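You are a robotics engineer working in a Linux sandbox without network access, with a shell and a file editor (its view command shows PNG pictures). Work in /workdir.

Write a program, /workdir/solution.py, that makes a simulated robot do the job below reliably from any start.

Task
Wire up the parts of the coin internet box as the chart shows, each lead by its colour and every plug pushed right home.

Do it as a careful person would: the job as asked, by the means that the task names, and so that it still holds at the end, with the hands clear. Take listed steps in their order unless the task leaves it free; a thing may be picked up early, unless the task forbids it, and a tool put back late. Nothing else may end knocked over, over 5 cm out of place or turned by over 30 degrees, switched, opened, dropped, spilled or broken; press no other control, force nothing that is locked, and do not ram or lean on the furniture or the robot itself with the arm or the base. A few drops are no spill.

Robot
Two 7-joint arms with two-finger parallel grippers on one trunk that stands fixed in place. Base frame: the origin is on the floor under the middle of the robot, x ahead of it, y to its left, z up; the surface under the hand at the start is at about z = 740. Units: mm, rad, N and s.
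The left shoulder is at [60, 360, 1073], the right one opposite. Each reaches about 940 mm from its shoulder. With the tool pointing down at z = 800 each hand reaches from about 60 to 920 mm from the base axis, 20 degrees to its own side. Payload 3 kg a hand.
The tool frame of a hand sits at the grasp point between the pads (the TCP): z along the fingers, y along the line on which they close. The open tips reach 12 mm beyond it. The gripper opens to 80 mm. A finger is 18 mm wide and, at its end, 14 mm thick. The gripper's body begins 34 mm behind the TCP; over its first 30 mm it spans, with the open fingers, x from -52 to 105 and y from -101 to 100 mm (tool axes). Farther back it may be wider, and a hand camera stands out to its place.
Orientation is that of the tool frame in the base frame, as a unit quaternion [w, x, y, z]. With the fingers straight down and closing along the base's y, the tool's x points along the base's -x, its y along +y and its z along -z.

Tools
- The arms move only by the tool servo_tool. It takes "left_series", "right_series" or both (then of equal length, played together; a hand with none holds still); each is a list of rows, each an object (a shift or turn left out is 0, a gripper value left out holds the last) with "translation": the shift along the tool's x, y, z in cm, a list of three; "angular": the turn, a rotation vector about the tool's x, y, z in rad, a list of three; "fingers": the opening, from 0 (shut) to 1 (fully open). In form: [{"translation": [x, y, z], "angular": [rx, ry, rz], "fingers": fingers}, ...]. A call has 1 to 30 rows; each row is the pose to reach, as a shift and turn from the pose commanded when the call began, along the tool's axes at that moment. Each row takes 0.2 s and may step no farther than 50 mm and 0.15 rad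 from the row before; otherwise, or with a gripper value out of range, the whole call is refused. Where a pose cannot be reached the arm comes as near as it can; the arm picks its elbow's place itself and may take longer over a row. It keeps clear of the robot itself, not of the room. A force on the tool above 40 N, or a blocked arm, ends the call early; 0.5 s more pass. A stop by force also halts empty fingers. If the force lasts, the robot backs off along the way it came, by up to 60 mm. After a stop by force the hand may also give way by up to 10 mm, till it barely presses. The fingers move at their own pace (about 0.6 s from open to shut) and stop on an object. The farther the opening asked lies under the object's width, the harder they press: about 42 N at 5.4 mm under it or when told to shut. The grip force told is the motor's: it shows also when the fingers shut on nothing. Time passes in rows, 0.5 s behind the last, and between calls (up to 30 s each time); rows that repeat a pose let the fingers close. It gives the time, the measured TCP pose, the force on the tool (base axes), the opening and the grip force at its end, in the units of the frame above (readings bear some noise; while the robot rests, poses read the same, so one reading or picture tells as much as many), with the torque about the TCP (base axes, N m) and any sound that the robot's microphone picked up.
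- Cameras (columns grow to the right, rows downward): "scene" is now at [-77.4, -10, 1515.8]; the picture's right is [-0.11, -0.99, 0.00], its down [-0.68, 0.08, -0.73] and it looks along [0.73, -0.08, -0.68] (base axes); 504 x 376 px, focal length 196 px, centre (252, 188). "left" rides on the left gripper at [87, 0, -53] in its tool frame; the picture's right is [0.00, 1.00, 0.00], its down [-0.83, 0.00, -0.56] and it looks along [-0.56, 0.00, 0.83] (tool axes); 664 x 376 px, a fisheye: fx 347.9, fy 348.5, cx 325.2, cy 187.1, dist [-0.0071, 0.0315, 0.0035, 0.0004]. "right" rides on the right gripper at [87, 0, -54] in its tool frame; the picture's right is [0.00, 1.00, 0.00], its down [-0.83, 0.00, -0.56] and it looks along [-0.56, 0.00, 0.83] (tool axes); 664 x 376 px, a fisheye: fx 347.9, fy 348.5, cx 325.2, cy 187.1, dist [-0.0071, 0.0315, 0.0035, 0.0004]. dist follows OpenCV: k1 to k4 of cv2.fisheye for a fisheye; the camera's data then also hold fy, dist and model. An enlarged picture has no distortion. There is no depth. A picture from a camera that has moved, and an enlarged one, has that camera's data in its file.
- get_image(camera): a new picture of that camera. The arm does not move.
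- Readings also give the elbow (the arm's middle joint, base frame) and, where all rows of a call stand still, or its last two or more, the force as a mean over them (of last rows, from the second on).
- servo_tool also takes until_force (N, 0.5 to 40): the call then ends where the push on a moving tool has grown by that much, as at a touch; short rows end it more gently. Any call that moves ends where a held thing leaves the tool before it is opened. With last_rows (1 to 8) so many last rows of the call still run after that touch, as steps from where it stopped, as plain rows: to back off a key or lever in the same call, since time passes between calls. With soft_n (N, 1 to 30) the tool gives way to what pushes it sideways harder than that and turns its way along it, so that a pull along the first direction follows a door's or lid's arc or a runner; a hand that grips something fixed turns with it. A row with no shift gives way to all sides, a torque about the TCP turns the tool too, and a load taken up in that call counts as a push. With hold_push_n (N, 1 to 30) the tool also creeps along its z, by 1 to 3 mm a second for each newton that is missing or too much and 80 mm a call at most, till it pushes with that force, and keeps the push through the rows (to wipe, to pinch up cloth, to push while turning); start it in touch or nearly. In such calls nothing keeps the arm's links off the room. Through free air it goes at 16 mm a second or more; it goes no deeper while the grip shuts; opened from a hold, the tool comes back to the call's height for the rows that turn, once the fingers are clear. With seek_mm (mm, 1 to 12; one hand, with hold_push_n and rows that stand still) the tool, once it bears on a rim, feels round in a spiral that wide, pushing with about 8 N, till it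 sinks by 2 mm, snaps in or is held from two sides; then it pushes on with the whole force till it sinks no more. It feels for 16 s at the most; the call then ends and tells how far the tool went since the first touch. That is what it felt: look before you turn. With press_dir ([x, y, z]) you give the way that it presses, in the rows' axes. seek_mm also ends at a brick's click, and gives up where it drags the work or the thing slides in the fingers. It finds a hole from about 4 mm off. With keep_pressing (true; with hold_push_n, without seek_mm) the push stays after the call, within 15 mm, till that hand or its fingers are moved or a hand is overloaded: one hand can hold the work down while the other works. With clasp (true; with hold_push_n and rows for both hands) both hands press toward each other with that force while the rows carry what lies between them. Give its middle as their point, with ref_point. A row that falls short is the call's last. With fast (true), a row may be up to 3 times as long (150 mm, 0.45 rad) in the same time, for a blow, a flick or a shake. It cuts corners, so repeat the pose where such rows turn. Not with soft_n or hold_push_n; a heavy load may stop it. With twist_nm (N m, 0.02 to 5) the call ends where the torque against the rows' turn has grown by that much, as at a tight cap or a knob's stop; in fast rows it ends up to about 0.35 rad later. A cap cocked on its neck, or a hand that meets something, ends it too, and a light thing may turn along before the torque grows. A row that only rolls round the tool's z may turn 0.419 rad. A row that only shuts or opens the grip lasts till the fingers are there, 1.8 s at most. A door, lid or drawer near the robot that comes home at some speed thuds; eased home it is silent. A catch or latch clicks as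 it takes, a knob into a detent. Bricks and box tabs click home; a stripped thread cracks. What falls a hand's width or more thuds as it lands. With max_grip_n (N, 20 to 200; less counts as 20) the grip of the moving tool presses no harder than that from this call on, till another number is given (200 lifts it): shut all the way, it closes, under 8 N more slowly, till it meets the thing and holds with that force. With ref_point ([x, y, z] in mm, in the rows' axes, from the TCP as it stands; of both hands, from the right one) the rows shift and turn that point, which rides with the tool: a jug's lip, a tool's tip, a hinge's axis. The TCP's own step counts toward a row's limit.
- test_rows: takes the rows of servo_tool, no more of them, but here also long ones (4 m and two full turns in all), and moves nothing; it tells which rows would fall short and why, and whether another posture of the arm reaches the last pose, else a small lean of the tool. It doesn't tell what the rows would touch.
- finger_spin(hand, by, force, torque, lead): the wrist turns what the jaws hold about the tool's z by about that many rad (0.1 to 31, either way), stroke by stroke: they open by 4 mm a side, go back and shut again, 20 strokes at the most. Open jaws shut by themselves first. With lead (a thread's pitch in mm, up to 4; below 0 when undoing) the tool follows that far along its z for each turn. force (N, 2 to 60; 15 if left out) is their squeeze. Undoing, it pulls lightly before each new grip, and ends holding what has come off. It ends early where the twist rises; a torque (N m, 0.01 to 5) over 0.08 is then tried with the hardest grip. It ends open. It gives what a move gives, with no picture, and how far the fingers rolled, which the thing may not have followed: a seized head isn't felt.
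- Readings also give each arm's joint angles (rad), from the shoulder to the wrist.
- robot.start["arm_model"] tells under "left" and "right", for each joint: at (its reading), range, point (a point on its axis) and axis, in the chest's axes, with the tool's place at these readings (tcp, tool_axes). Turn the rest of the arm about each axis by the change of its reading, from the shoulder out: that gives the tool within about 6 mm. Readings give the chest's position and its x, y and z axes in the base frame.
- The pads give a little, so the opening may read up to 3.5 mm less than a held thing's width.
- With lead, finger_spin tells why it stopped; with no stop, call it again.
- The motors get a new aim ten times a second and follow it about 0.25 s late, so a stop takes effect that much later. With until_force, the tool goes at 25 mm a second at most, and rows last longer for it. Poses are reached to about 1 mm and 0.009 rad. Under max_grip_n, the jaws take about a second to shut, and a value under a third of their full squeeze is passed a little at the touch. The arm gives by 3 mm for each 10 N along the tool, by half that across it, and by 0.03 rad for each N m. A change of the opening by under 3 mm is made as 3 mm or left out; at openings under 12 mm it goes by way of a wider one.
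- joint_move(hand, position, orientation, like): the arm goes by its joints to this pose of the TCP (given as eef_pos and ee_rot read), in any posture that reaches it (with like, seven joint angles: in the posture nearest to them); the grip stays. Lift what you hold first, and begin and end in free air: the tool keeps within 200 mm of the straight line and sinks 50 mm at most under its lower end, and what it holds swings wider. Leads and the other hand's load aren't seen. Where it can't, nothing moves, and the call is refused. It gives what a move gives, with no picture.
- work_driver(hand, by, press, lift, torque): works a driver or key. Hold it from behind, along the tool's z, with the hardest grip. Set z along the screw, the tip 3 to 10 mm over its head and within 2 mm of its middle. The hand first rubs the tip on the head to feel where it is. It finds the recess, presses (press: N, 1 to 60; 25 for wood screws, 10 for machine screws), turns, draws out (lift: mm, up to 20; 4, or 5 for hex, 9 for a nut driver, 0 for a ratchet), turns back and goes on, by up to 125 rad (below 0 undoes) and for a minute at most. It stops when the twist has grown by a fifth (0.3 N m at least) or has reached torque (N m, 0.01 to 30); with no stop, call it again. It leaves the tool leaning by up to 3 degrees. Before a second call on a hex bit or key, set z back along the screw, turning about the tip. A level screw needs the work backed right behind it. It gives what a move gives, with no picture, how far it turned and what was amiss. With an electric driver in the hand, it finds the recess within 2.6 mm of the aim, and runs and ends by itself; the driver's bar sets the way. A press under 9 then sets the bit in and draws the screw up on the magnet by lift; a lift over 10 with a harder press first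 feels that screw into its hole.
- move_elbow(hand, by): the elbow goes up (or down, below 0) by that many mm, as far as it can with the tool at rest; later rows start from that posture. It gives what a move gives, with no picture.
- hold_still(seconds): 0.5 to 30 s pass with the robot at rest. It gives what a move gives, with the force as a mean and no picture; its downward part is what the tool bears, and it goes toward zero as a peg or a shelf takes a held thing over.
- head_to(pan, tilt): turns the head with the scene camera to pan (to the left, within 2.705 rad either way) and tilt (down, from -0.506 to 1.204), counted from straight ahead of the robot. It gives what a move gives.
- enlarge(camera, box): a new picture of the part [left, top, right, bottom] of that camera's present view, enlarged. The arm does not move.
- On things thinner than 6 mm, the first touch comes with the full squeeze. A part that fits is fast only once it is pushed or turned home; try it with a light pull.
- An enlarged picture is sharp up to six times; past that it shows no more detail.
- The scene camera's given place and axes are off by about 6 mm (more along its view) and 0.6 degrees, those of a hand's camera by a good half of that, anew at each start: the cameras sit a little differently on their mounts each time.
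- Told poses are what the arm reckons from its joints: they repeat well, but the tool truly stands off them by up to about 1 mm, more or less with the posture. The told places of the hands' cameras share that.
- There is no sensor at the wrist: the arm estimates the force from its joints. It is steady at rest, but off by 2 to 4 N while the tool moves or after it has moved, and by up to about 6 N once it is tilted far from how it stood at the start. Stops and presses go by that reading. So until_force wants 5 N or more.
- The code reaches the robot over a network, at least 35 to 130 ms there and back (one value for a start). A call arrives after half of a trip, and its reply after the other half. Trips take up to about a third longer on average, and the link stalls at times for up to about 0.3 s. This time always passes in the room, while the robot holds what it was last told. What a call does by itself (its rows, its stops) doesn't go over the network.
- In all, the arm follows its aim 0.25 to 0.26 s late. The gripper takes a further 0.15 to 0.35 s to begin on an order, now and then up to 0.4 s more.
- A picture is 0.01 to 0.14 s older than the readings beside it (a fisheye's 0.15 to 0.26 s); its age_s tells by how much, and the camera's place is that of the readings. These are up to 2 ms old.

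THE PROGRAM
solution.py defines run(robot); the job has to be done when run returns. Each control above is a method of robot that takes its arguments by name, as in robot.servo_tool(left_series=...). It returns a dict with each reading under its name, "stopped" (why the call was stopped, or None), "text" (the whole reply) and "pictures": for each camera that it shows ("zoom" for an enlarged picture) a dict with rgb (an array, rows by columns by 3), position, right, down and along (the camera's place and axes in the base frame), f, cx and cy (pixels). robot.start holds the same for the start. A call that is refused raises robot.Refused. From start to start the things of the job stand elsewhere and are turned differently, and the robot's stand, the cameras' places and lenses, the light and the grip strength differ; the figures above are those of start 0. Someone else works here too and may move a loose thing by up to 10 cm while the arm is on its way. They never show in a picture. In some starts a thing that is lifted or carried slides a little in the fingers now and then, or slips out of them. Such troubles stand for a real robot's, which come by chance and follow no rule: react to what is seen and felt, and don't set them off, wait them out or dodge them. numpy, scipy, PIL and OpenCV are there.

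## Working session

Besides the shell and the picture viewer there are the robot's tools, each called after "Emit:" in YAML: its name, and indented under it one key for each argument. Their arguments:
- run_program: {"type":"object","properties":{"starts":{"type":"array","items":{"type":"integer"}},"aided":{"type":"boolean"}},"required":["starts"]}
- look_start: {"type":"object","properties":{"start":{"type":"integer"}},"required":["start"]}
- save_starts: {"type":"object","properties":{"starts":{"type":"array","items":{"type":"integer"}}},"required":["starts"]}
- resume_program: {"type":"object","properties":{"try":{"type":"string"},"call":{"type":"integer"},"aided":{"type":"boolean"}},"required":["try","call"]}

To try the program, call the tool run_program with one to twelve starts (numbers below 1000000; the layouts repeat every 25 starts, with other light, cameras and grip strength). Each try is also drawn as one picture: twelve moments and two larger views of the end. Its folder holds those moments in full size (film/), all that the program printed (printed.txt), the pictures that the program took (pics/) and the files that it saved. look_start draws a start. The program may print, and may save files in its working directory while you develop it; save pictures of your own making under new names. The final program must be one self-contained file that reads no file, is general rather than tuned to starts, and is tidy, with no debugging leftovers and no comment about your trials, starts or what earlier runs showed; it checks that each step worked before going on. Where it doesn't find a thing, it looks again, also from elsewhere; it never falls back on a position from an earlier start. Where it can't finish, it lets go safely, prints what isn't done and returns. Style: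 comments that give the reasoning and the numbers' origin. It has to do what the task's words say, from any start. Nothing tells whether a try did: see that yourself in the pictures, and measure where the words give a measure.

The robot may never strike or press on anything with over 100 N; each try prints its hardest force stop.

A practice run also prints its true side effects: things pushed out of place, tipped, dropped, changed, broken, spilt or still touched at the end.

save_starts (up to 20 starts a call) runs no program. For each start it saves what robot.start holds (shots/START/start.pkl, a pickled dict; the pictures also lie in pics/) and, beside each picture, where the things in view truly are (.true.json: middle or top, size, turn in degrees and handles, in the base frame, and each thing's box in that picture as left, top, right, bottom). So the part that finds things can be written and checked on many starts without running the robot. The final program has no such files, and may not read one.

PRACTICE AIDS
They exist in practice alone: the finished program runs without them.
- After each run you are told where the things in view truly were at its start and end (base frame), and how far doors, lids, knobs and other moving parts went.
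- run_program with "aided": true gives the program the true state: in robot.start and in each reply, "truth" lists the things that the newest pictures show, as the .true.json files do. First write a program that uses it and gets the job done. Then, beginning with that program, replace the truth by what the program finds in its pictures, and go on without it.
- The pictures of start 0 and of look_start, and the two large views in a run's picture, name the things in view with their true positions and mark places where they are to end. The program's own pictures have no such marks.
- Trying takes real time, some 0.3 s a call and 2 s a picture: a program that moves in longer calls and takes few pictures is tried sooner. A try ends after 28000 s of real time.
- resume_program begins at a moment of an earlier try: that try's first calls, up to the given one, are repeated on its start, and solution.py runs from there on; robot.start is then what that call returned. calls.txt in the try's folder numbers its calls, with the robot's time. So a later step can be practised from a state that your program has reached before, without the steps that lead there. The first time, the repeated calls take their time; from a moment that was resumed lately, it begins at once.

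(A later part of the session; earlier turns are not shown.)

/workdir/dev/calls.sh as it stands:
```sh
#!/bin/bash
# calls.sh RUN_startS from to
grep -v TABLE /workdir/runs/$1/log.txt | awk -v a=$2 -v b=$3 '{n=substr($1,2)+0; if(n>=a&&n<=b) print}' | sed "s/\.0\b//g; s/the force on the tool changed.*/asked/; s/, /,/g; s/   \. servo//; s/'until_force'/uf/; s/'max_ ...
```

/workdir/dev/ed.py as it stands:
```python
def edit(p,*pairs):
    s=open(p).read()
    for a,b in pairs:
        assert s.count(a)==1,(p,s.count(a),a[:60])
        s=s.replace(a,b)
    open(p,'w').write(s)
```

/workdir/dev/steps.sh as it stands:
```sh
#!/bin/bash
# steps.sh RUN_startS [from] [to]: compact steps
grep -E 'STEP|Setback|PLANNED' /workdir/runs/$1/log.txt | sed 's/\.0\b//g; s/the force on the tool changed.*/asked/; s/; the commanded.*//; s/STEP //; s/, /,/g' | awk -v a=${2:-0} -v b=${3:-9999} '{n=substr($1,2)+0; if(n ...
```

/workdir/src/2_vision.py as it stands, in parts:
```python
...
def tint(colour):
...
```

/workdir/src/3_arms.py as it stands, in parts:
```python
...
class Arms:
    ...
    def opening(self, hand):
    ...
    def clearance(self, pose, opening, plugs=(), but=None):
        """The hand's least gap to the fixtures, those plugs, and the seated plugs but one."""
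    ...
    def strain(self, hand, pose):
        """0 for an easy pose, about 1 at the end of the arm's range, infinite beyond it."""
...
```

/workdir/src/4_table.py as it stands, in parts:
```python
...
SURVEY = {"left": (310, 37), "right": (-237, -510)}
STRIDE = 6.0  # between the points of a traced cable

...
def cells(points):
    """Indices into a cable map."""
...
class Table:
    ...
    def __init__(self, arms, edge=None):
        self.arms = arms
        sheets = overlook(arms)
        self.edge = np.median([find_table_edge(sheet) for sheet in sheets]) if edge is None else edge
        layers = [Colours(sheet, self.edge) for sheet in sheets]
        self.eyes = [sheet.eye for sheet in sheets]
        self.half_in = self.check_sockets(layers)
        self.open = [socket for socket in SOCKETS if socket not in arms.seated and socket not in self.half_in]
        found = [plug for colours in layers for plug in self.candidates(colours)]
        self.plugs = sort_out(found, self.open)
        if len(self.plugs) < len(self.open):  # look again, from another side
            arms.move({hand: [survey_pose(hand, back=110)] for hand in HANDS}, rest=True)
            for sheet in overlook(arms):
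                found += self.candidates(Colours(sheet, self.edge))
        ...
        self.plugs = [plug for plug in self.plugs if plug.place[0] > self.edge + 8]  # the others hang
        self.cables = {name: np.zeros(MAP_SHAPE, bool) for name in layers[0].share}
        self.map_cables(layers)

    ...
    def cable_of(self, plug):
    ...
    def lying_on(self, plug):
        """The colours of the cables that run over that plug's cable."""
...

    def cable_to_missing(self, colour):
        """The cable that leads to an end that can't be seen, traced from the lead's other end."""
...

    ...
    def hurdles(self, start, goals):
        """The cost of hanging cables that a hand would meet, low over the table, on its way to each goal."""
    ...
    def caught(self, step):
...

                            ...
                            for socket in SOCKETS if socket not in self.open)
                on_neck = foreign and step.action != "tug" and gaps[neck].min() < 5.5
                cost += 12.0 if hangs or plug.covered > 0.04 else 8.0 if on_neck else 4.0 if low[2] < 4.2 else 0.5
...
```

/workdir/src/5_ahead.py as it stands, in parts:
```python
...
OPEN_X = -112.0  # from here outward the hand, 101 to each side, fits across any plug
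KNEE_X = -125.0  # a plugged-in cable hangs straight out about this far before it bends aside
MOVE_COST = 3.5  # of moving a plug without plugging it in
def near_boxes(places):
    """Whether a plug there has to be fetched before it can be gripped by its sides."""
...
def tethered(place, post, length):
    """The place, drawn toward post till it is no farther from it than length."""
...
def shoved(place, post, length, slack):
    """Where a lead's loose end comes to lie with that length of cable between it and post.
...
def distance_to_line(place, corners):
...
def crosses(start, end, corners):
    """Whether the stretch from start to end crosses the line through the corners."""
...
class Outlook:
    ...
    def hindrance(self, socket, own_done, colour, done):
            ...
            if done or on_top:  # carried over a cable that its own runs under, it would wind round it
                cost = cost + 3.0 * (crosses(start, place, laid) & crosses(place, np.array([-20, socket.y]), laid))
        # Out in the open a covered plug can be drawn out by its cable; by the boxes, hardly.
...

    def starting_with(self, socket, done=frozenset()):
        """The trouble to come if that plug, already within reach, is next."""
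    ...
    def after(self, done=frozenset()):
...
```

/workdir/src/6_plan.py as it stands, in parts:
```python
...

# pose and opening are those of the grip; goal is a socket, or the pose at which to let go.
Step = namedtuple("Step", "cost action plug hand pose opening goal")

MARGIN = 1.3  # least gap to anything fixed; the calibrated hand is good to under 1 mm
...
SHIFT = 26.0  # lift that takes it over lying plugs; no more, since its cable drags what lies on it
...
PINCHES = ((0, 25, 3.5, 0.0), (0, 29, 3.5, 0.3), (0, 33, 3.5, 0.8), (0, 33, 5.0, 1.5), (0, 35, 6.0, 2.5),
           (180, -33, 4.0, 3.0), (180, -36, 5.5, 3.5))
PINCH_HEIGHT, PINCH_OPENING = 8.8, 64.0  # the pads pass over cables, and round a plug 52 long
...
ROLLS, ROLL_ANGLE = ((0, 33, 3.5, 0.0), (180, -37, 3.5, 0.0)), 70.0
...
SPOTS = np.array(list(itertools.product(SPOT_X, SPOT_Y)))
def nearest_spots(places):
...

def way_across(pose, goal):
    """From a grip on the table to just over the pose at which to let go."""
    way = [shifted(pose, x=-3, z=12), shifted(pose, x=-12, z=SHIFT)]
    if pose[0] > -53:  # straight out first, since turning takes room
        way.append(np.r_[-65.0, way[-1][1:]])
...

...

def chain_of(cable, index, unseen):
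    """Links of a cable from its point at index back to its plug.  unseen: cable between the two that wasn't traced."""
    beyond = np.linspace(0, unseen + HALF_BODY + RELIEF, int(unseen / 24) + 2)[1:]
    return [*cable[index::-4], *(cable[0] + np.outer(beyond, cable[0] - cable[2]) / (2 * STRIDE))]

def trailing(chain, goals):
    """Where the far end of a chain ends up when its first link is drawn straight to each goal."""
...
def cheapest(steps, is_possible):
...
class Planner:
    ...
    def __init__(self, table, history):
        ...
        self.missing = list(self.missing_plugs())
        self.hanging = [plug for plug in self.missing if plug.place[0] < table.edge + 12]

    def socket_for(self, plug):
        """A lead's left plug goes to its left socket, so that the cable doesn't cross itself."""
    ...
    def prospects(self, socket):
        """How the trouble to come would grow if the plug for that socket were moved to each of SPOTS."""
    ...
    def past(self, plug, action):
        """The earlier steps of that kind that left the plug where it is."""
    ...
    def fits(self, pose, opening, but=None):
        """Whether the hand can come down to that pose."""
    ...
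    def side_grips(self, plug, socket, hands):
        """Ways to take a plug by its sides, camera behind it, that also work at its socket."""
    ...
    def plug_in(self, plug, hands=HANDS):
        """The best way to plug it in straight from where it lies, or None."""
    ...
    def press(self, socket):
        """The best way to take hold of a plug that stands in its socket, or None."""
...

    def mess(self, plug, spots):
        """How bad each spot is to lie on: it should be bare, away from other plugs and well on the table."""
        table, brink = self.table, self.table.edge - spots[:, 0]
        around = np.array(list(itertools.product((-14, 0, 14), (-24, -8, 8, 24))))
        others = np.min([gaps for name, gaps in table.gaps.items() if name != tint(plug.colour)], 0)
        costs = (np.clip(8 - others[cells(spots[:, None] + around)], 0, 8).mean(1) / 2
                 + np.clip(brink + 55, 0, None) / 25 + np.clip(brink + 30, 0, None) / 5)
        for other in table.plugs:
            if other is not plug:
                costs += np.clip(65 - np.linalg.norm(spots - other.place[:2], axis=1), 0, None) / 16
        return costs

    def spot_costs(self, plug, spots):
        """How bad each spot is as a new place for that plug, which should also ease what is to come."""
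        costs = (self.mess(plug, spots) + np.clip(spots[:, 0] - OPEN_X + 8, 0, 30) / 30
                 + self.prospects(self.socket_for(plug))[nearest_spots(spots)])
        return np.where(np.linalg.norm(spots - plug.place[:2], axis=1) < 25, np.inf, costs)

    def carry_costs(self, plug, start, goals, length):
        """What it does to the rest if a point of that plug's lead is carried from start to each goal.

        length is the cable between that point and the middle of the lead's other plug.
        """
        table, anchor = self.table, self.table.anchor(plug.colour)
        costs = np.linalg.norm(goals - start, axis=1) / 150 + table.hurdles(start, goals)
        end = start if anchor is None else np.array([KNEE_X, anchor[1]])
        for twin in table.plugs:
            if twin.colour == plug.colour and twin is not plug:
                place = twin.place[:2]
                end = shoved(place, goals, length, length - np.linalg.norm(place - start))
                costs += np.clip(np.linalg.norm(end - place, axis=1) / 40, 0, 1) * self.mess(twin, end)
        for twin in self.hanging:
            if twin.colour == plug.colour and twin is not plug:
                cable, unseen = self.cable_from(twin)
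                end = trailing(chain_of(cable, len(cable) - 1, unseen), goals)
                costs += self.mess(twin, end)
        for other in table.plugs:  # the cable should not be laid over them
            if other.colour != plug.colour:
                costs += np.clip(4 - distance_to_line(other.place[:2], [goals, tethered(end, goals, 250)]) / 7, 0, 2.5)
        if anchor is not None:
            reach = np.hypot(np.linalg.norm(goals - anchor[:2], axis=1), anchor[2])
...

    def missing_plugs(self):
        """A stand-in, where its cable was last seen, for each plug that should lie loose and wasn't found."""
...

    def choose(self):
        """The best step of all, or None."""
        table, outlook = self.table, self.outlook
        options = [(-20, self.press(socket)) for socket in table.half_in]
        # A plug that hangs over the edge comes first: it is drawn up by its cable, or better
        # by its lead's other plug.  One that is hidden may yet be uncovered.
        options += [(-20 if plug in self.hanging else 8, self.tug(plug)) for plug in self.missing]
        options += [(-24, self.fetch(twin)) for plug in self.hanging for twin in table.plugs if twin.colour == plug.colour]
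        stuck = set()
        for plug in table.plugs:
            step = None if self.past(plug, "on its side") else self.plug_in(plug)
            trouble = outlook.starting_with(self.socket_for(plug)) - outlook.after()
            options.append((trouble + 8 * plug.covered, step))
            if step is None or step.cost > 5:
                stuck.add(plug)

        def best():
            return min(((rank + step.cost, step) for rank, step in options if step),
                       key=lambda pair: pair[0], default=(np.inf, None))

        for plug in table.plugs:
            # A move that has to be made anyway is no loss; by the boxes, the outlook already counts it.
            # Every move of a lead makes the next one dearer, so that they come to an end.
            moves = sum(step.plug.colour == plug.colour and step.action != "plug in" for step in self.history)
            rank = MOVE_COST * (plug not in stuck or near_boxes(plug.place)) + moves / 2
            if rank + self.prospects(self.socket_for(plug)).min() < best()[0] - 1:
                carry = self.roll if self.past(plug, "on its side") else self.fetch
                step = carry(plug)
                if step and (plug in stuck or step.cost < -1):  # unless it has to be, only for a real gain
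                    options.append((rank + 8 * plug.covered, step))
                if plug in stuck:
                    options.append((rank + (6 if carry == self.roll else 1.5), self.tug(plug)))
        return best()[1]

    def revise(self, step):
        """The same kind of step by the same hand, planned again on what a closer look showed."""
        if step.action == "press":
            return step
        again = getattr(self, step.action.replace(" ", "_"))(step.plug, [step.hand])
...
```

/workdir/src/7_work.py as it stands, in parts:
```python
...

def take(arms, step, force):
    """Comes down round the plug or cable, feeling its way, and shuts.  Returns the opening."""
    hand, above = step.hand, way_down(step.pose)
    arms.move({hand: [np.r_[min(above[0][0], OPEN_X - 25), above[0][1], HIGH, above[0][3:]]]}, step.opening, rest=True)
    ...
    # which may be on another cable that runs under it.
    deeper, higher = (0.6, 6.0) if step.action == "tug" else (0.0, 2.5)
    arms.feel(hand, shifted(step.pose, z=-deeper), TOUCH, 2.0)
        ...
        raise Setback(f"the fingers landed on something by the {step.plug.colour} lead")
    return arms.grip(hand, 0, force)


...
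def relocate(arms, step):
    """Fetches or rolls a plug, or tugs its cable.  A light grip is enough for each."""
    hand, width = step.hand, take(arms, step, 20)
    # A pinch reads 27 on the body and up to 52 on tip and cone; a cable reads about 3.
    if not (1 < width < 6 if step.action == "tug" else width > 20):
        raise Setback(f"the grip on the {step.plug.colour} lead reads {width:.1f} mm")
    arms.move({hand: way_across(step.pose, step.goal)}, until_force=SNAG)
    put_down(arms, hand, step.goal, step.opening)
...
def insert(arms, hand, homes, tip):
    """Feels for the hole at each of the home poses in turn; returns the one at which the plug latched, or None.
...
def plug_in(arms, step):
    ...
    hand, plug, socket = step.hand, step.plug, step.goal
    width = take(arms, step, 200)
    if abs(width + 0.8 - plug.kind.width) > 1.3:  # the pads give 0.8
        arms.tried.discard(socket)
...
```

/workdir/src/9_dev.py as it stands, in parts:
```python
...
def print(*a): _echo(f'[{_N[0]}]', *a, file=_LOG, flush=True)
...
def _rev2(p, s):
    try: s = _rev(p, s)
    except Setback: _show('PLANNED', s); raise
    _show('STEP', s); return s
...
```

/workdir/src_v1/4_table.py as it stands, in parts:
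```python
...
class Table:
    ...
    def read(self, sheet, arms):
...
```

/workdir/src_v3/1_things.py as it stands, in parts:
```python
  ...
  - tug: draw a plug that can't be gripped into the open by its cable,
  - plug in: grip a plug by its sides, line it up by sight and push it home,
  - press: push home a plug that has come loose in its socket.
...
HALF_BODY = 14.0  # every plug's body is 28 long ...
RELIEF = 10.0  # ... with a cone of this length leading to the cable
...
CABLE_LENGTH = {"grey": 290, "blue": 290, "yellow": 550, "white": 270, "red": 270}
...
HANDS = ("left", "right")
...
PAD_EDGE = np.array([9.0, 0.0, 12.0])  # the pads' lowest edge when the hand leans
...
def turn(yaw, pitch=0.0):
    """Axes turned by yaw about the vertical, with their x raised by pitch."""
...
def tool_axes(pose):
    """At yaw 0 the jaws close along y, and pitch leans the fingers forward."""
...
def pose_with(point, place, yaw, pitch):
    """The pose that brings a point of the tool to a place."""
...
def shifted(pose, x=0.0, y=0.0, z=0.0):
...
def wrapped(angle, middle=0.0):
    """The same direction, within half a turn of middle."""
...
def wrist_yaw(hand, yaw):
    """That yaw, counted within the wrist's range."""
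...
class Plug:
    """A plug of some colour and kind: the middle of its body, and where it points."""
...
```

View /workdir/dev/t.png

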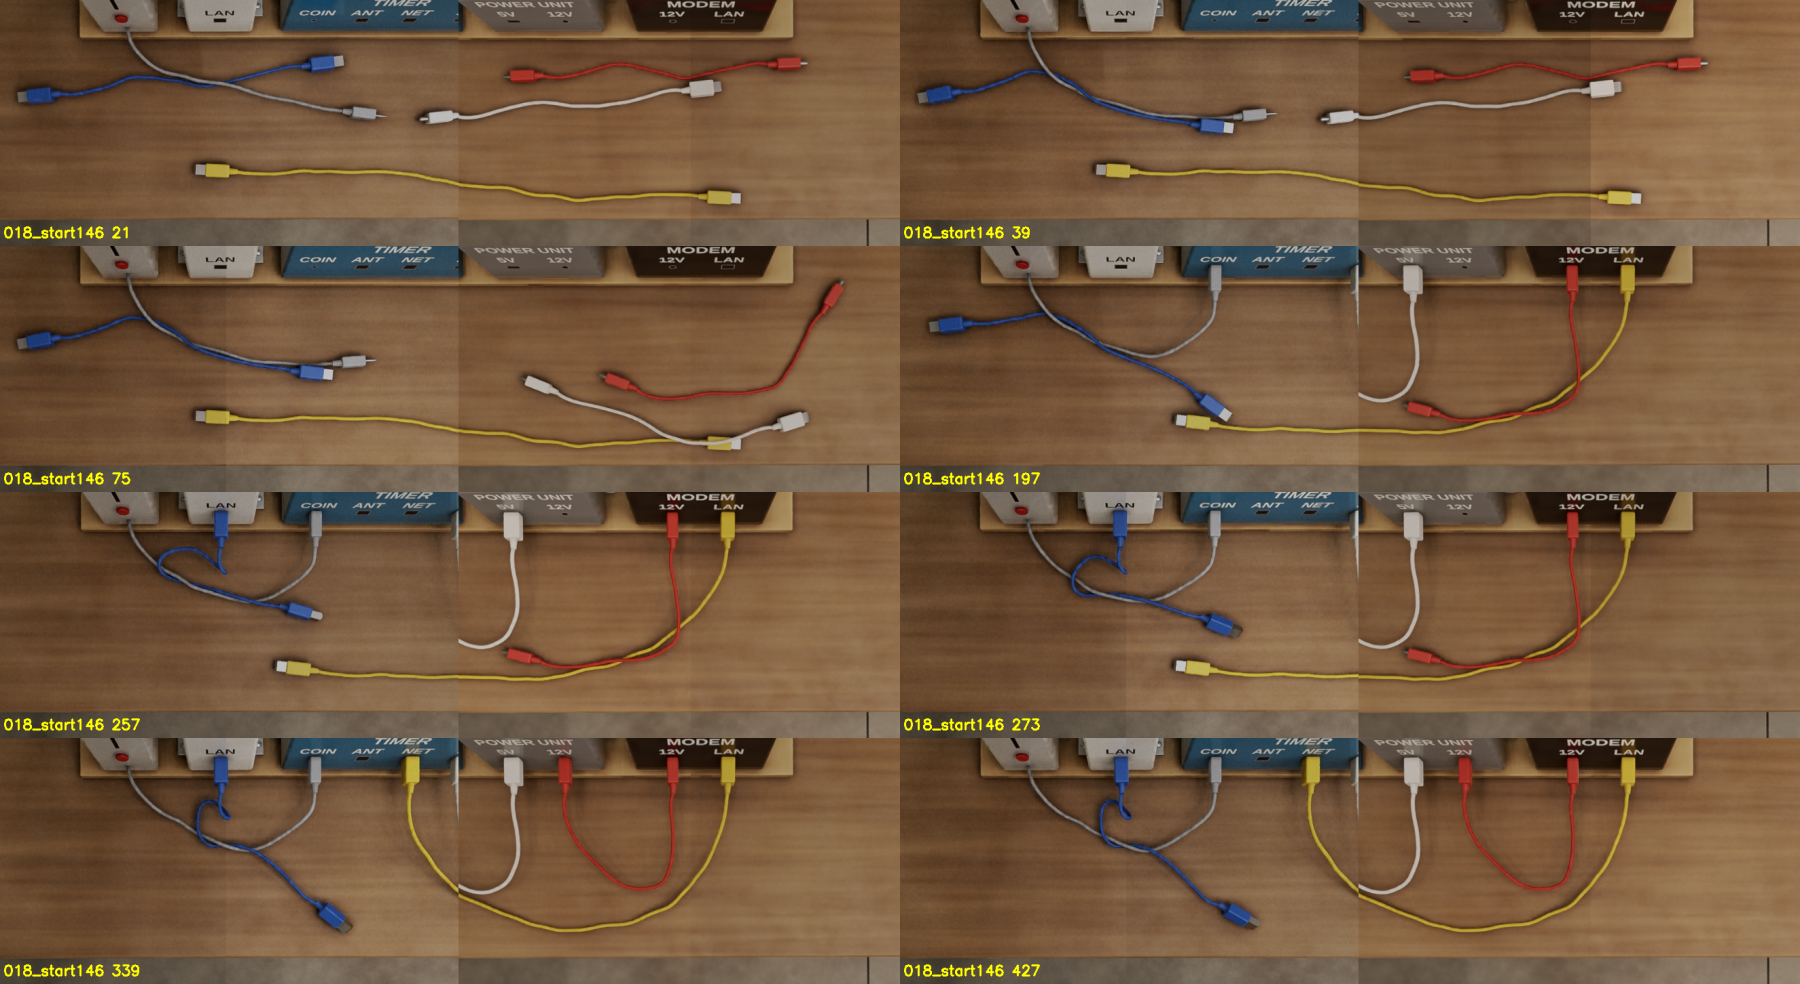

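```bash
cd /workdir; dev/steps.sh 018_start146 480 | sed 's/ pose.* c / c /; s/Setback: //; s/the grip on the blue plug//; s/stopped in row [0-9]* (.* hand)://' | cut -c1-60 | paste -sd' ' | cut -c1-2600; grep -n "too high\|above 40\|over 40" runs/018_start146/log.txt | head -3 | cut -c1-200; for s in 133 120 147 144 138 142 135 148 136; do echo "$s: $(dev/steps.sh 018_start$s | sed -E 's/^\[[0-9]+\] (plug in|fetch|tug|roll|press) (\w)\w+ \w+ (\[[^]]*\]).* c ([-0-9.]+) (.*)/\1-\2/; s/plug in/P/; s/fetch/F/; s/^\[([0-9]+)\] Setback: (.*)/(\1 \2)/' | paste -sd' ')"; done
```

```text
[480] plug in blue left [-150,38] -101 c 0 TIMER ANT [485]  reads 12.2 mm [496] roll blue left [-150,37] -103 c 0.8 [-153,66,19,22,-37 [514] plug in blue left [-206,86] -131 c 0 TIMER ANT [520]  reads 12.2 mm [531] roll blue right [-200,81] -126 c 0.2 [-175,67,20,19,33 [551] roll blue left [-158,50] -85 c 5.1 [-145,30,19,22,-37] [557]  the held thing left the tool [567] tug blue left [-160,45] -92 c 0.5 [-128,108,16,-143,0] [585] plug in blue left [-163,68] -124 c 0.5 TIMER ANT [590]  reads 12.2 mm [601] roll blue right [-159,65] -120 c 0.1 [-142,54,20,22,33 [619] plug in blue left [-134,54] -89 c 0.3 TIMER ANT [624]  reads 12.2 mm [635] roll blue left [-134,55] -88 c 1.2 [-137,42,19,22,-37] [653] plug in blue left [-185,57] -118 c 4 TIMER ANT [658]  reads 12.2 mm [669] roll blue right [-184,56] -116 c 0.1 [-174,42,20,22,33 [675]  the held thing left the tool [685] plug in blue left [-199,72] -130 c 4.5 TIMER ANT [690]  reads 12.2 mm [701] roll blue left [-197,70] -126 c 3 [-145,53,19,19,-37] [719] roll blue right [-186,60] -117 c 3.4 [-175,54,19,202,- [737] roll blue right [-154,41] -88 c 7.3 [-145,-6,19,22,-37 [755] plug in blue left [-170,1] -95 c 0 TIMER ANT [760]  reads 12.2 mm [771] roll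 blue right [-170,2] -93 c 0.3 [-158,-6,20,22,33] [789] plug in blue left [-134,-11] -79 c 0 TIMER ANT [794]  reads 12.2 mm [805] roll blue right [-134,-10] -79 c 0.2 [-145,-6,19,22,-3 [823] roll blue right [-162,-0] -90 c 4.1 [-151,-6,19,202,-3 [843] roll blue left [-129,-13] -77 c 0.9 [-153,6,19,22,-37] [861] roll blue right [-176,10] -98 c 3.9 [-167,18,19,202,-3 [879] plug in blue left [-148,-4] -84 c 0 TIMER ANT [884]  reads 12.2 mm [895] roll blue right [-147,-3] -82 c 1 [-153,-18,19,22,-37] [901]  the held thing left the tool [911] tug blue left [-159,-5] -86 c 0.6 [-128,60,16,-143,0]
133: F-w F-r P-r P-w F-g P-g P-b P-b P-y P-r tug-w P-w P-y
120: P-g F-w P-r P-b P-b P-y F-r P-w P-y F-r P-r P-w
147: F-b F-r F-w F-r P-r P-r F-g F-w P-w P-w P-y P-y P-b P-g P-b
144: F-y F-b F-r P-y F-w P-r P-w P-r P-w F-g P-y tug-g P-b P-b tug-g P-g
138: F-w P-r F-b P-r P-w P-w F-y P-y P-b F-y P-y F-g P-g P-b
142: F-y F-w P-y P-w (90 stopped in row 15 (right hand): asked) F-g P-g P-b F-w P-r F-r P-b F-y F-y P-w P-y tug-w P-w P-r
135: F-b F-w F-b P-r P-w P-w P-r P-y P-b F-g P-g F-y P-y P-b
148: F-y F-r P-g P-b P-b F-w P-w F-r P-y P-r F-r P-w P-y P-r
136: F-b F-r P-r F-y F-b F-g F-b P-y P-b P-g P-b F-r P-w P-r (302 the grip on the red plug reads 16 mm) P-w P-y P-r
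```

```bash
cd /workdir; python3 - <<'E'
import re,glob
for f in sorted(glob.glob('runs/01[78]_*/log.txt')):
    L=open(f).read().split('\n')
    for i,t in enumerate(L):
        if re.search(r'\b(4\d|[5-9]\d) N',t) or 'blocked' in t: print(f[5:17],t[:190])
E
grep -n -i "stop" runs/018_start146/calls.txt | head -5 | cut -c1-250; dev/calls.sh 018_start146 514 531
```

```text
017_start117 [119]    . servo r 30 {'until_force': 33.0} [-13.0, -76.9, 52.7] F [-3.8, 0.6, 2.7] o 11.3  row 30 (right hand): F passed its limit at 54 N (the readings are fro t 261.4 J [-0.2, 0.3, 0.6]
017_start121 [140]    . servo r 30 {'until_force': 33.0} [-14.7, -181.4, 53.2] F [-0.2, 3.0, -0.8] o 16.3  row 26 (right hand): F passed its limit at 40 N (the readings are fro t 336.8 J [-0.0, 0.0, 0.2]
017_start121 [306]    . servo r 4 {'until_force': 12.0} [-103.2, -313.9, 88.1] F [9.8, 2.2, -5.5] o 57.0  row 1 (right hand): F passed its limit at 48 N (the readings are from t 750.2 J [0.9, 0.8, 0.4]
017_start121 [306] Setback: stopped in row 1 (right hand): the force on the tool passed its limit at 48 N (the readings are from after the stop); the commanded pose is now the measured one
018_start146 [519]    . servo l 1 {'max_grip_n': 200} [-202.2, 88.2, 19.3] F [-1.9, 1.9, 3.5] o 12.2  row 1 (left hand): F passed its limit at 68 N (the readings are from  t 1092.8 J [0.5, 0.8, -2.2]
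[514] STEP plug in blue left [-206,86] -131 pose [-203,89,17,-131,25] o 31 c 0 TIMER ANT
[516] l 20 [-237.9,88.5,215.3] F [-1.3,0.8,1.5] o 31.7 
[517] l 6 [-202.7,88.5,32.6] F [-1.5,0.3,1.2] o 31.7 
[518] l 8 {uf: 7} [-202.8,88.7,17.7] F [0.1,0.8,1.8] o 31.7 
[519] l 1 {mg: 200} [-202.2,88.2,19.3] F [-1.9,1.9,3.5] o 12.2 row 1 : F passed its limit at 68 N (the readings are from 
[520] l 1 {mg: 200} [-202.1,88.2,19.3] F [-1.5,1.4,2.5] o 12.2 
[520] Setback: the grip on the blue plug reads 12.2 mm
[521] l 1 {mg: 200} [-202.1,88.2,19.2] F [-1.5,1.1,1.5] o 31 
[522] l 4 {uf: 12} [-212.3,88.8,79.5] F [-0.7,1.1,0.7] o 31 
[523] l 4 {uf: 12} [-222.8,88.7,215.9] F [-0.1,1,0.1] o 79.6 
[524] ll 21 [-127.5,174.8,399.6] F [0.9,0.8,1.1] o 79.6 
[529] l 8 [-231.1,494.6,398.9] F [-0.7,0.5,0.9] o 79.6 
[530] r 14 [-166.7,77.8,231.5] F [0,1.2,-1] o 79.9 
[531] STEP roll blue right [-200,81] -126 pose [-198,79,25,-36,-37] o 64 c 0.2 [-175,67,20,19,33]
```

```bash
cd /workdir; python3 - <<'E'
import sys;sys.path.insert(0,'dev')
from ed import edit
edit('src/4_table.py',
('''    def cable_to_missing(self''','''    def winds(self, plug, *corners):
        """The cost of carrying a plug over a cable that its own runs under, on a way through those corners.

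        That winds the two together, and the twist leaves the lead's other plug lying askew.
        """
        way = cells(np.concatenate([np.linspace(*np.broadcast_arrays(a, b), 90) for a, b in zip(corners, corners[1:])]))
        return 7.0 * sum((self.gaps[name][way] < 2).any(0) for name in set(map(tint, self.lying_on(plug))))

    def cable_to_missing(self'''))
edit('src/5_ahead.py',("cost = cost + 3.0 * (crosses(start","cost = cost + 5.0 * (crosses(start"))
edit('src/6_plan.py',
('''# pose and opening are those of the grip; goal is a socket, or the pose at which to let go.
Step = namedtuple("Step", "cost action plug hand pose opening goal")
''','''# pose and opening are those of the grip; goal is a socket, or the pose at which to let go.
Step = namedtuple("Step", "cost action plug hand pose opening goal lift", defaults=[0.0])
'''),
('''def way_across(pose, goal):
    """From a grip on the table to just over the pose at which to let go."""
    way = [shifted(pose, x=-3, z=12), shifted(pose, x=-12, z=SHIFT)]
''','''def way_across(step):
    """From a grip on the table to just over the pose at which to let go."""
    pose, goal = step.pose, step.goal
    if step.lift:  # the plug dangles, and then trails as the hand comes down along y
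        back = -np.sign(step.lift) * 0.7 * abs(step.lift)
        return [shifted(pose, z=12), shifted(pose, z=40), shifted(goal, y=back, z=abs(step.lift)), shifted(goal, z=9)]
    way = [shifted(pose, x=-3, z=12), shifted(pose, x=-12, z=SHIFT)]
'''))
s=open('src/6_plan.py').read()
print(s[s.index('    def mess('):s.index('    def missing_plugs')].count('\n'))
E
```

```text
158
```

```bash
cd /workdir; python3 - <<'E'
import sys;sys.path.insert(0,'dev')
from ed import edit
edit('src/6_plan.py',
('''# pose and opening are those of the grip; goal is a socket, or the pose at which to let go.
Step = namedtuple("Step", "cost action plug hand pose opening goal lift", defaults=[0.0])
''','''# pose and opening are those of the grip; goal is a socket, or the pose at which to let go, after the poses in way.
Step = namedtuple("Step", "cost action plug hand pose opening goal way", defaults=[()])
'''),
('''def way_across(step):
    """From a grip on the table to just over the pose at which to let go."""
    pose, goal = step.pose, step.goal
    if step.lift:  # the plug dangles, and then trails as the hand comes down along y
        back = -np.sign(step.lift) * 0.7 * abs(step.lift)
        return [shifted(pose, z=12), shifted(pose, z=40), shifted(goal, y=back, z=abs(step.lift)), shifted(goal, z=9)]
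''','''def way_across(pose, goal):
    """From a grip on the table to just over the pose at which to let go."""
'''),
('''plug.place[0] < table.edge + 12]''','''plug.place[0] < table.edge + 35]'''))
s=open('src/6_plan.py').read()
i,j=s.index('    def mess('),s.index('    def missing_plugs')
s=s[:i]+'''    def mess(self, plug, spots):
        """How bad each spot is to lie on: it should be bare, away from other plugs and well on the table."""
        table, brink = self.table, self.table.edge - spots[:, 0]
        around = np.array(list(itertools.product((-14, 0, 14), (-24, -8, 8, 24))))
        others = np.min([gaps for name, gaps in table.gaps.items() if name != tint(plug.colour)], 0)
        costs = (np.clip(8 - others[cells(spots[:, None] + around)], 0, 8).mean(1) / 2
                 + np.clip(brink + 70, 0, None) / 18 + np.clip(brink + 35, 0, None) / 5)
        for other in table.plugs:
            if other is not plug:
                costs += np.clip(65 - np.linalg.norm(spots - other.place[:2], axis=1), 0, None) / 16
        return costs

    def spot_costs(self, plug, spots):
        """How bad each spot is as a new place for that plug, which should also ease what is to come."""
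        costs = (self.mess(plug, spots) + np.clip(spots[:, 0] - OPEN_X + 8, 0, 30) / 30
                 + self.prospects(self.socket_for(plug))[nearest_spots(spots)])
        return np.where(np.linalg.norm(spots - plug.place[:2], axis=1) < 25, np.inf, costs)

    def tether(self, colour, places, height, length):
        """Infinite where that much cable won't reach, with 25 to spare, from the lead's fixed end to a place."""
        anchor = self.table.anchor(colour)
        if anchor is None:
            return 0.0
        return np.where(np.hypot(np.linalg.norm(places - anchor[:2], axis=1), anchor[2] - height) > length - 25, np.inf, 0)

    def carry_costs(self, plug, start, goals, length):
        """What it does to the rest if a point of that plug's cable is carried from start to each goal.

        length is the cable from that point on to the lead's other end.
        """
        table, anchor = self.table, self.table.anchor(plug.colour)
        costs = np.linalg.norm(goals - start, axis=1) / 150 + self.tether(plug.colour, goals, 0, length)
        end = start if anchor is None else np.array([KNEE_X, anchor[1]])
        for twin in table.plugs:
            if twin.colour == plug.colour and twin is not plug:
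                place, reach = twin.place[:2], length + HALF_BODY + RELIEF
                end = shoved(place, goals, reach, reach - np.linalg.norm(place - start))
                costs += np.clip(np.linalg.norm(end - place, axis=1) / 40, 0, 1) * self.mess(twin, end)
        for other in table.plugs:  # the cable should not be laid over them
            if other.colour != plug.colour:
                costs += np.clip(4 - distance_to_line(other.place[:2], [goals, tethered(end, goals, 250)]) / 7, 0, 2.5)
        return costs

    def can_carry(self, step):
        return self.fits(step.goal, step.opening, step.plug) and all(
            self.arms.clearance(at, step.opening) >= MARGIN for at in np.linspace(*step.way[-3:-1], 6))

    def first_with_goal(self, grips, with_goal):
        """The best of the few cheapest grips that fit and have somewhere to go, or None."""
        grips = sorted(map(self.priced, grips), key=lambda step: step.cost)
        grips = itertools.islice((step for step in grips if self.fits(step.pose, step.opening)), 8)
        return cheapest(itertools.islice(filter(None, map(with_goal, grips)), 3), bool)

    def pinches(self, action, plug, hands, sides, kinds, height):
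        """Ways to take a plug end to end: the hand then lies along the boxes."""
        for hand, side, askew, (flip, pitch, short, cost) in itertools.product(
                hands, sides, (0, 7, -7, 14, -14), kinds):
            lean = plug.heading + side
            edge = (*(plug.place - short * turn(lean)[:, 0])[:2], height)
            pose = pose_with(PAD_EDGE * (np.sign(pitch), 1, 1), edge, wrist_yaw(hand, lean + askew + flip), pitch)
            cost += (askew / 10) ** 2 + self.arms.strain(hand, pose) + (wrapped(pose[3]) / 130) ** 2
            if np.isfinite(cost) and self.arms.clearance(pose, PINCH_OPENING) >= MARGIN:
                yield Step(cost, action, plug, hand, pose, PINCH_OPENING, None)

    def with_resting_place(self, step):
        """A pinch with the best pose to put its plug down at, or None.

        That is a good spot from which a side grip works.  The plug is turned somewhat
        toward the boxes, because its cable turns it back when it is let go.
        """
        table, plug, socket = self.table, step.plug, self.socket_for(step.plug)
        place, heading = plug.place[:2], np.sign(plug.heading) * max(min(abs(plug.heading), 68), abs(plug.heading) - 55)
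        back, backs = (places - (HALF_BODY + RELIEF) * turn(facing)[:2, 0]
                       for places, facing in ((place, plug.heading), (SPOTS, heading)))
        costs = (self.spot_costs(plug, SPOTS) + self.carry_costs(plug, back, backs, CABLE_LENGTH[plug.colour])
                 + buckling((place - SPOTS) @ turn(plug.heading)[:2, 0])
                 + table.hurdles(place, SPOTS) + table.winds(plug, place, SPOTS))
        costs[near_boxes(SPOTS) | (SPOTS[:, 0] < table.edge + 40)] = np.inf
        middle, height, pitch = plug.place, plug.place[2], step.pose[4]
        if step.action == "roll":  # it is let go just over the table, since the pads then lie beside it
            middle, height = np.r_[place, plug.kind.width / 2], plug.kind.width / 2 + 3.5
            pitch -= np.sign(pitch) * ROLL_ANGLE
        hold = (middle - step.pose[:3]) @ tool_axes(step.pose)
        for best in np.argsort(costs)[:200]:
            goal = pose_with(hold, (*SPOTS[best], height), step.pose[3] + heading - plug.heading, pitch)
            whole = step._replace(cost=step.cost + costs[best] + self.arms.strain(step.hand, goal),
                                  goal=goal, way=way_across(step.pose, goal))
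            if np.isfinite(whole.cost) and self.can_carry(whole):
                settled = Plug(plug.colour, plug.kind, (*SPOTS[best], plug.place[2]), heading + np.sign(heading) * 15)
                if any(self.arms.clearance(grip.pose, grip.opening) >= MARGIN
                       for grip in self.side_grips(settled, socket, HANDS)):
                    return whole
        return None

    def fetch(self, plug, hands=HANDS):
        """The best way to carry it to a better place, or None."""
        return self.first_with_goal(self.pinches("fetch", plug, hands, (90, -90), PINCHES, PINCH_HEIGHT),
                                    self.with_resting_place)

    def roll(self, plug, hands=HANDS):
        """The best way to roll it off its side, or None.  If its cable has rolled it back, the other way."""
        rolls = sum(step.action == "roll" and step.plug.colour == plug.colour for step in self.history)
        height = plug.kind.width / 2 + 2.9  # the pads just miss the cone
        return self.first_with_goal(self.pinches("roll", plug, hands, [90 * (-1) ** rolls], ROLLS, height),
                                    self.with_resting_place)

    def cable_from(self, plug):
        """Its cable as traced, and how much of it is unseen before that.  A plug that wasn't found has no match."""
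        if plug.match:
            return self.table.cable_of(plug), 0.0
        cable = self.table.cable_to_missing(plug.colour)[::-1]
        return cable, max(CABLE_LENGTH[plug.colour] - len(cable) * STRIDE, 10)

    def cable_grips(self, action, plug, cable, hands):
        """Ways to take a cable that lies on the table, fingers upright; goal tells at which of its points."""
        # The nearer to its plug, the surer the result, above all if the plug is to be lifted.
        indices, far = (range(3, 50, 2), 60) if action == "tug" else ((0, 1, 2, *range(3, 30, 2)), 15)
        for index, hand, flip, askew in itertools.product(indices, hands, (0, 180), (0, 25, -25)):
            if index < len(cable) - 2 and self.table.gaps[tint(plug.colour)][cells(cable[index])] < 1:
                yaw = wrist_yaw(hand, heading_of(run_of(cable, index)) + 180 + flip + askew)
                pose = np.r_[cable[index], PAD_EDGE[2] + MARGIN + 0.1, yaw, 0.0]
                cost = index * STRIDE / far + (askew / 25) ** 2 + self.arms.strain(hand, pose)
                if np.isfinite(cost) and pose[0] > self.table.edge:
                    yield Step(cost, action, plug, hand, pose, 24.0, index)
                    if not askew:
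                        yield Step(cost + 0.8, action, plug, hand, pose, 14.0, index)

    def with_tug_goal(self, step, cable, unseen):
        """A cable grip with the best pose to draw it to, or None."""
        plug, index, start = step.plug, step.goal, step.pose[:2]
        chain, run = chain_of(cable, index, unseen), run_of(cable, index)
        goals = SPOTS[::2][(np.linalg.norm(SPOTS[::2] - start, axis=1) < 260) & (np.abs(SPOTS[::2, 1] + 80) < 480)]
        ways = goals - start
        # What trails is less sure than what is carried, so the goal has to be good for a tenth more or less.
        costs = (np.mean([self.spot_costs(plug, trailing(chain, start + share * ways)) for share in (0.9, 1.1)], 0)
                 + self.carry_costs(plug, start, goals, CABLE_LENGTH[plug.colour] - index * STRIDE - unseen)
                 + buckling(0.7 * ways @ run) + np.clip(-ways @ run, 0, None) / 15  # and the plug isn't pushed
                 + self.table.hurdles(start, goals))
        costs[goals[:, 0] < self.table.edge + 40] = np.inf
        for best in np.argsort(costs)[:150]:
            swing = np.clip(wrapped(heading_of(ways[best]) - heading_of(run)), -50, 50)
            goal = np.r_[goals[best], step.pose[2] + 3, step.pose[3] + swing, 0.0]
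            whole = step._replace(cost=step.cost + costs[best] + self.arms.strain(step.hand, goal),
                                  goal=goal, way=way_across(step.pose, goal))
            if np.isfinite(whole.cost) and self.can_carry(whole):
                return whole
        return None

    def tug(self, plug, hands=HANDS):
        """The best way to draw it into the open by its cable, or None."""
        cable, unseen = self.cable_from(plug)
        return self.first_with_goal(self.cable_grips("tug", plug, cable, hands),
                                    lambda step: self.with_tug_goal(step, cable, unseen))

    def with_haul_goal(self, step, cable, unseen):
        """A cable grip with the best way to haul up the plug that hangs from it, or None.

        Merely drawn, the plug would slide along the edge.  So it is lifted till it
        dangles, and then trails behind the hand as that comes down along the table.
        """
        plug, index, start = step.plug, step.goal, step.pose[:2]
        run, length = run_of(cable, index), CABLE_LENGTH[plug.colour] - index * STRIDE - unseen
        lift, side = min(index * STRIDE + unseen + HALF_BODY + RELIEF, 230), np.copysign(1, run[1])
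        spots = SPOTS[~near_boxes(SPOTS) & (SPOTS[:, 0] > self.table.edge + 70) & (np.abs(SPOTS[:, 1] - start[1]) < 260)]
        tops, goals = spots + (0, 0.3 * side * lift), spots + (0, side * lift)
        costs = (self.spot_costs(plug, spots) + self.carry_costs(plug, start, goals, length)
                 + self.tether(plug.colour, tops, lift, length) + buckling(0.7 * (goals - start) @ run))
        yaw = step.pose[3] + wrapped(90 * side - heading_of(run))
        for best in np.argsort(costs)[:150]:
            top, goal = (np.r_[place[best], step.pose[2] + z, yaw, 0.0] for place, z in ((tops, lift + 10), (goals, 3)))
            whole = step._replace(cost=step.cost + costs[best] + self.arms.strain(step.hand, goal), goal=goal,
                                  way=[shifted(step.pose, z=12), shifted(step.pose, z=45), top, shifted(goal, z=9)])
            if np.isfinite(whole.cost) and self.can_carry(whole):
                return whole
        return None

    def haul(self, plug, hands=HANDS):
        """The best way to bring it back from over the table's edge, or None."""
        cable, unseen = self.cable_from(plug)
        return self.first_with_goal(self.cable_grips("haul", plug, cable, hands),
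                                    lambda step: self.with_haul_goal(step, cable, unseen))

'''+s[j:]
i,j=s.index('    def choose('),s.index('    def revise')
s=s[:i]+'''    def choose(self):
        """The best step of all, or None."""
        table, outlook = self.table, self.outlook
        options = [(-20, self.press(socket)) for socket in table.half_in]
        # A plug that hangs over the edge comes first.  One that is hidden may yet be uncovered.
        options += [(-30, self.haul(plug)) if plug in self.hanging else (8, self.tug(plug)) for plug in self.missing]
        # A plug under another lead had better wait, and one at the brink had better not.
        delay = {plug: 8 * plug.covered - np.clip((table.edge + 22 - plug.place[0]) / 2, 0, None) for plug in table.plugs}
        stuck = set()
        for plug in table.plugs:
            socket, step = self.socket_for(plug), None if self.past(plug, "on its side") else self.plug_in(plug)
            trouble = outlook.starting_with(socket) - outlook.after()
            trouble += table.winds(plug, plug.place[:2], (-95, socket.y), (-30, socket.y))
            options.append((trouble + delay[plug], step))
            if step is None or step.cost > 5:
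                stuck.add(plug)

        def best():
            return min(((rank + step.cost, step) for rank, step in options if step),
                       key=lambda pair: pair[0], default=(np.inf, None))

        for plug in table.plugs:
            # A move that has to be made anyway is no loss; by the boxes, the outlook already counts it.
            # Every move of a lead makes the next one dearer, so that they come to an end.  And a lead
            # that is let go while its other end hangs may slide off the table.
            moves = sum(step.plug.colour == plug.colour and step.action != "plug in" for step in self.history)
            rank = (MOVE_COST * (plug not in stuck or near_boxes(plug.place)) + moves / 2
                    + 20 * any(twin.colour == plug.colour for twin in self.hanging))
            if rank + self.prospects(self.socket_for(plug)).min() + min(delay[plug], 0) < best()[0] - 1:
                carry = self.roll if self.past(plug, "on its side") else self.fetch
                step = carry(plug)
                if step and (plug in stuck or step.cost + delay[plug] < -1):  # unless it has to be, only for a gain
                    options.append((rank + delay[plug], step))
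                if plug in stuck:
                    options.append((rank + (6 if carry == self.roll else 1.5), self.tug(plug)))
        return best()[1]

'''+s[j:]
s=s.replace('''def chain_of(cable''','''def heading_of(way):
    return np.degrees(np.arctan2(way[1], way[0]))


def run_of(cable, index):
    """The direction of a traced cable at one of its points."""
    way = cable[index + 2] - cable[max(index - 2, 0)]
    return way / np.linalg.norm(way)


def buckling(push):
    """The cost of pushing a cable that far along itself.  It follows a pull, but a push bends it in some direction."""
    return (np.clip(push - 20, 0, None) / 48) ** 2


def chain_of(cable''').replace("np.outer(beyond, cable[0] - cable[2]) / (2 * STRIDE))]","np.outer(beyond, -run_of(cable, 0)))]")
open('src/6_plan.py','w').write(s)
edit('src/7_work.py',
('''def take(arms, step, force):
    """Comes down round the plug or cable, feeling its way, and shuts.  Returns the opening."""
''','''def take(arms, step):
    """Comes down round the plug or cable, feeling its way, and shuts lightly.  Returns the opening."""
'''),
('(0.6, 6.0) if step.action == "tug" else','(0.6, 6.0) if step.action in BY_CABLE else'),
("    return arms.grip(hand, 0, force)\n","    return arms.grip(hand, 0, 20)\n"),
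('''    """Fetches or rolls a plug, or tugs its cable.  A light grip is enough for each."""
    hand, width = step.hand, take(arms, step, 20)
    # A pinch reads 27 on the body and up to 52 on tip and cone; a cable reads about 3.
    if not (1 < width < 6 if step.action == "tug" else width > 20):
''','''    """Moves a plug, by itself or by its cable.  A light grip is enough for that."""
    hand, width = step.hand, take(arms, step)
    # A pinch reads 27 on the body and up to 52 on tip and cone.  A cable reads 3, and its cone up to 8.
    if not (1 < width < (9 if step.action == "haul" else 6) if step.action in BY_CABLE else width > 20):
'''),
("way_across(step.pose, step.goal)}","step.way}"),
('''    width = take(arms, step, 200)
''','''    take(arms, step)  # a plug that lies tilted tumbles into place, which would jolt the hand at the full squeeze
    width = arms.grip(hand, 0)
'''))
edit('src/4_table.py',('step.action != "tug" and','step.action not in BY_CABLE and'),
('''STRIDE = 6.0''','''BY_CABLE = ("tug", "haul")  # the steps that take a cable rather than a plug
STRIDE = 6.0'''),
('''        self.cables = {name: np.zeros''','''        self.lying_on = functools.cache(self.lying_on)
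        self.cables = {name: np.zeros'''))
edit('src/1_things.py',('''  - plug in: grip''','''  - haul: lift a plug that hangs over the table's edge back by its cable,
  - plug in: grip'''))
E
python3 dev/replay.py 018s149:23 018s130:23 018s130:41 018s130:77 018s146:23 018s146:199 017s108:64 017s108:82 2>&1 | tail -12
```

```text
018s149:23 haul blue left [-219, 21] c0.8 [-214, 25, 13, -133, 0] o24 [-144, -8, 16, -90, 0] 4s out 19.9
018s130:23 fetch grey left [-100, 21] c-13.7 [-100, 21, 23, 0, 25] o64 [-120, 36, 23, 22, 25] 7s out 40.3
018s130:41 haul blue left [-188, -88] c-10.7 [-188, -88, 13, -26, 0] o24 [-136, -82, 16, -90, 0] 4s out 31.2
018s130:77 haul blue left [-191, -87] c-6.5 [-191, -87, 13, -35, 0] o24 [-144, -82, 16, -90, 0] 3s out 10.8
018s146:23 fetch blue right [-35, 62] c-10.2 [-36, 62, 23, 6, 25] o64 [-168, -264, 23, 22, 25] 7s out 41.5
018s146:199 fetch blue left [-147, 75] c-1.6 [-148, 75, 23, -36, 25] o64 [-112, 108, 23, 19, 25] 2s out 8.7
017s108:64 fetch grey left [-49, 18] c-3.9 [-49, 17, 23, -5, 25] o64 [-112, 59, 23, 15, 25] 3s out 22.0
017s108:82 fetch grey left [-49, 18] c-3.9 [-50, 17, 23, -5, 25] o64 [-112, 59, 23, 15, 25] 3s out 18.4
```

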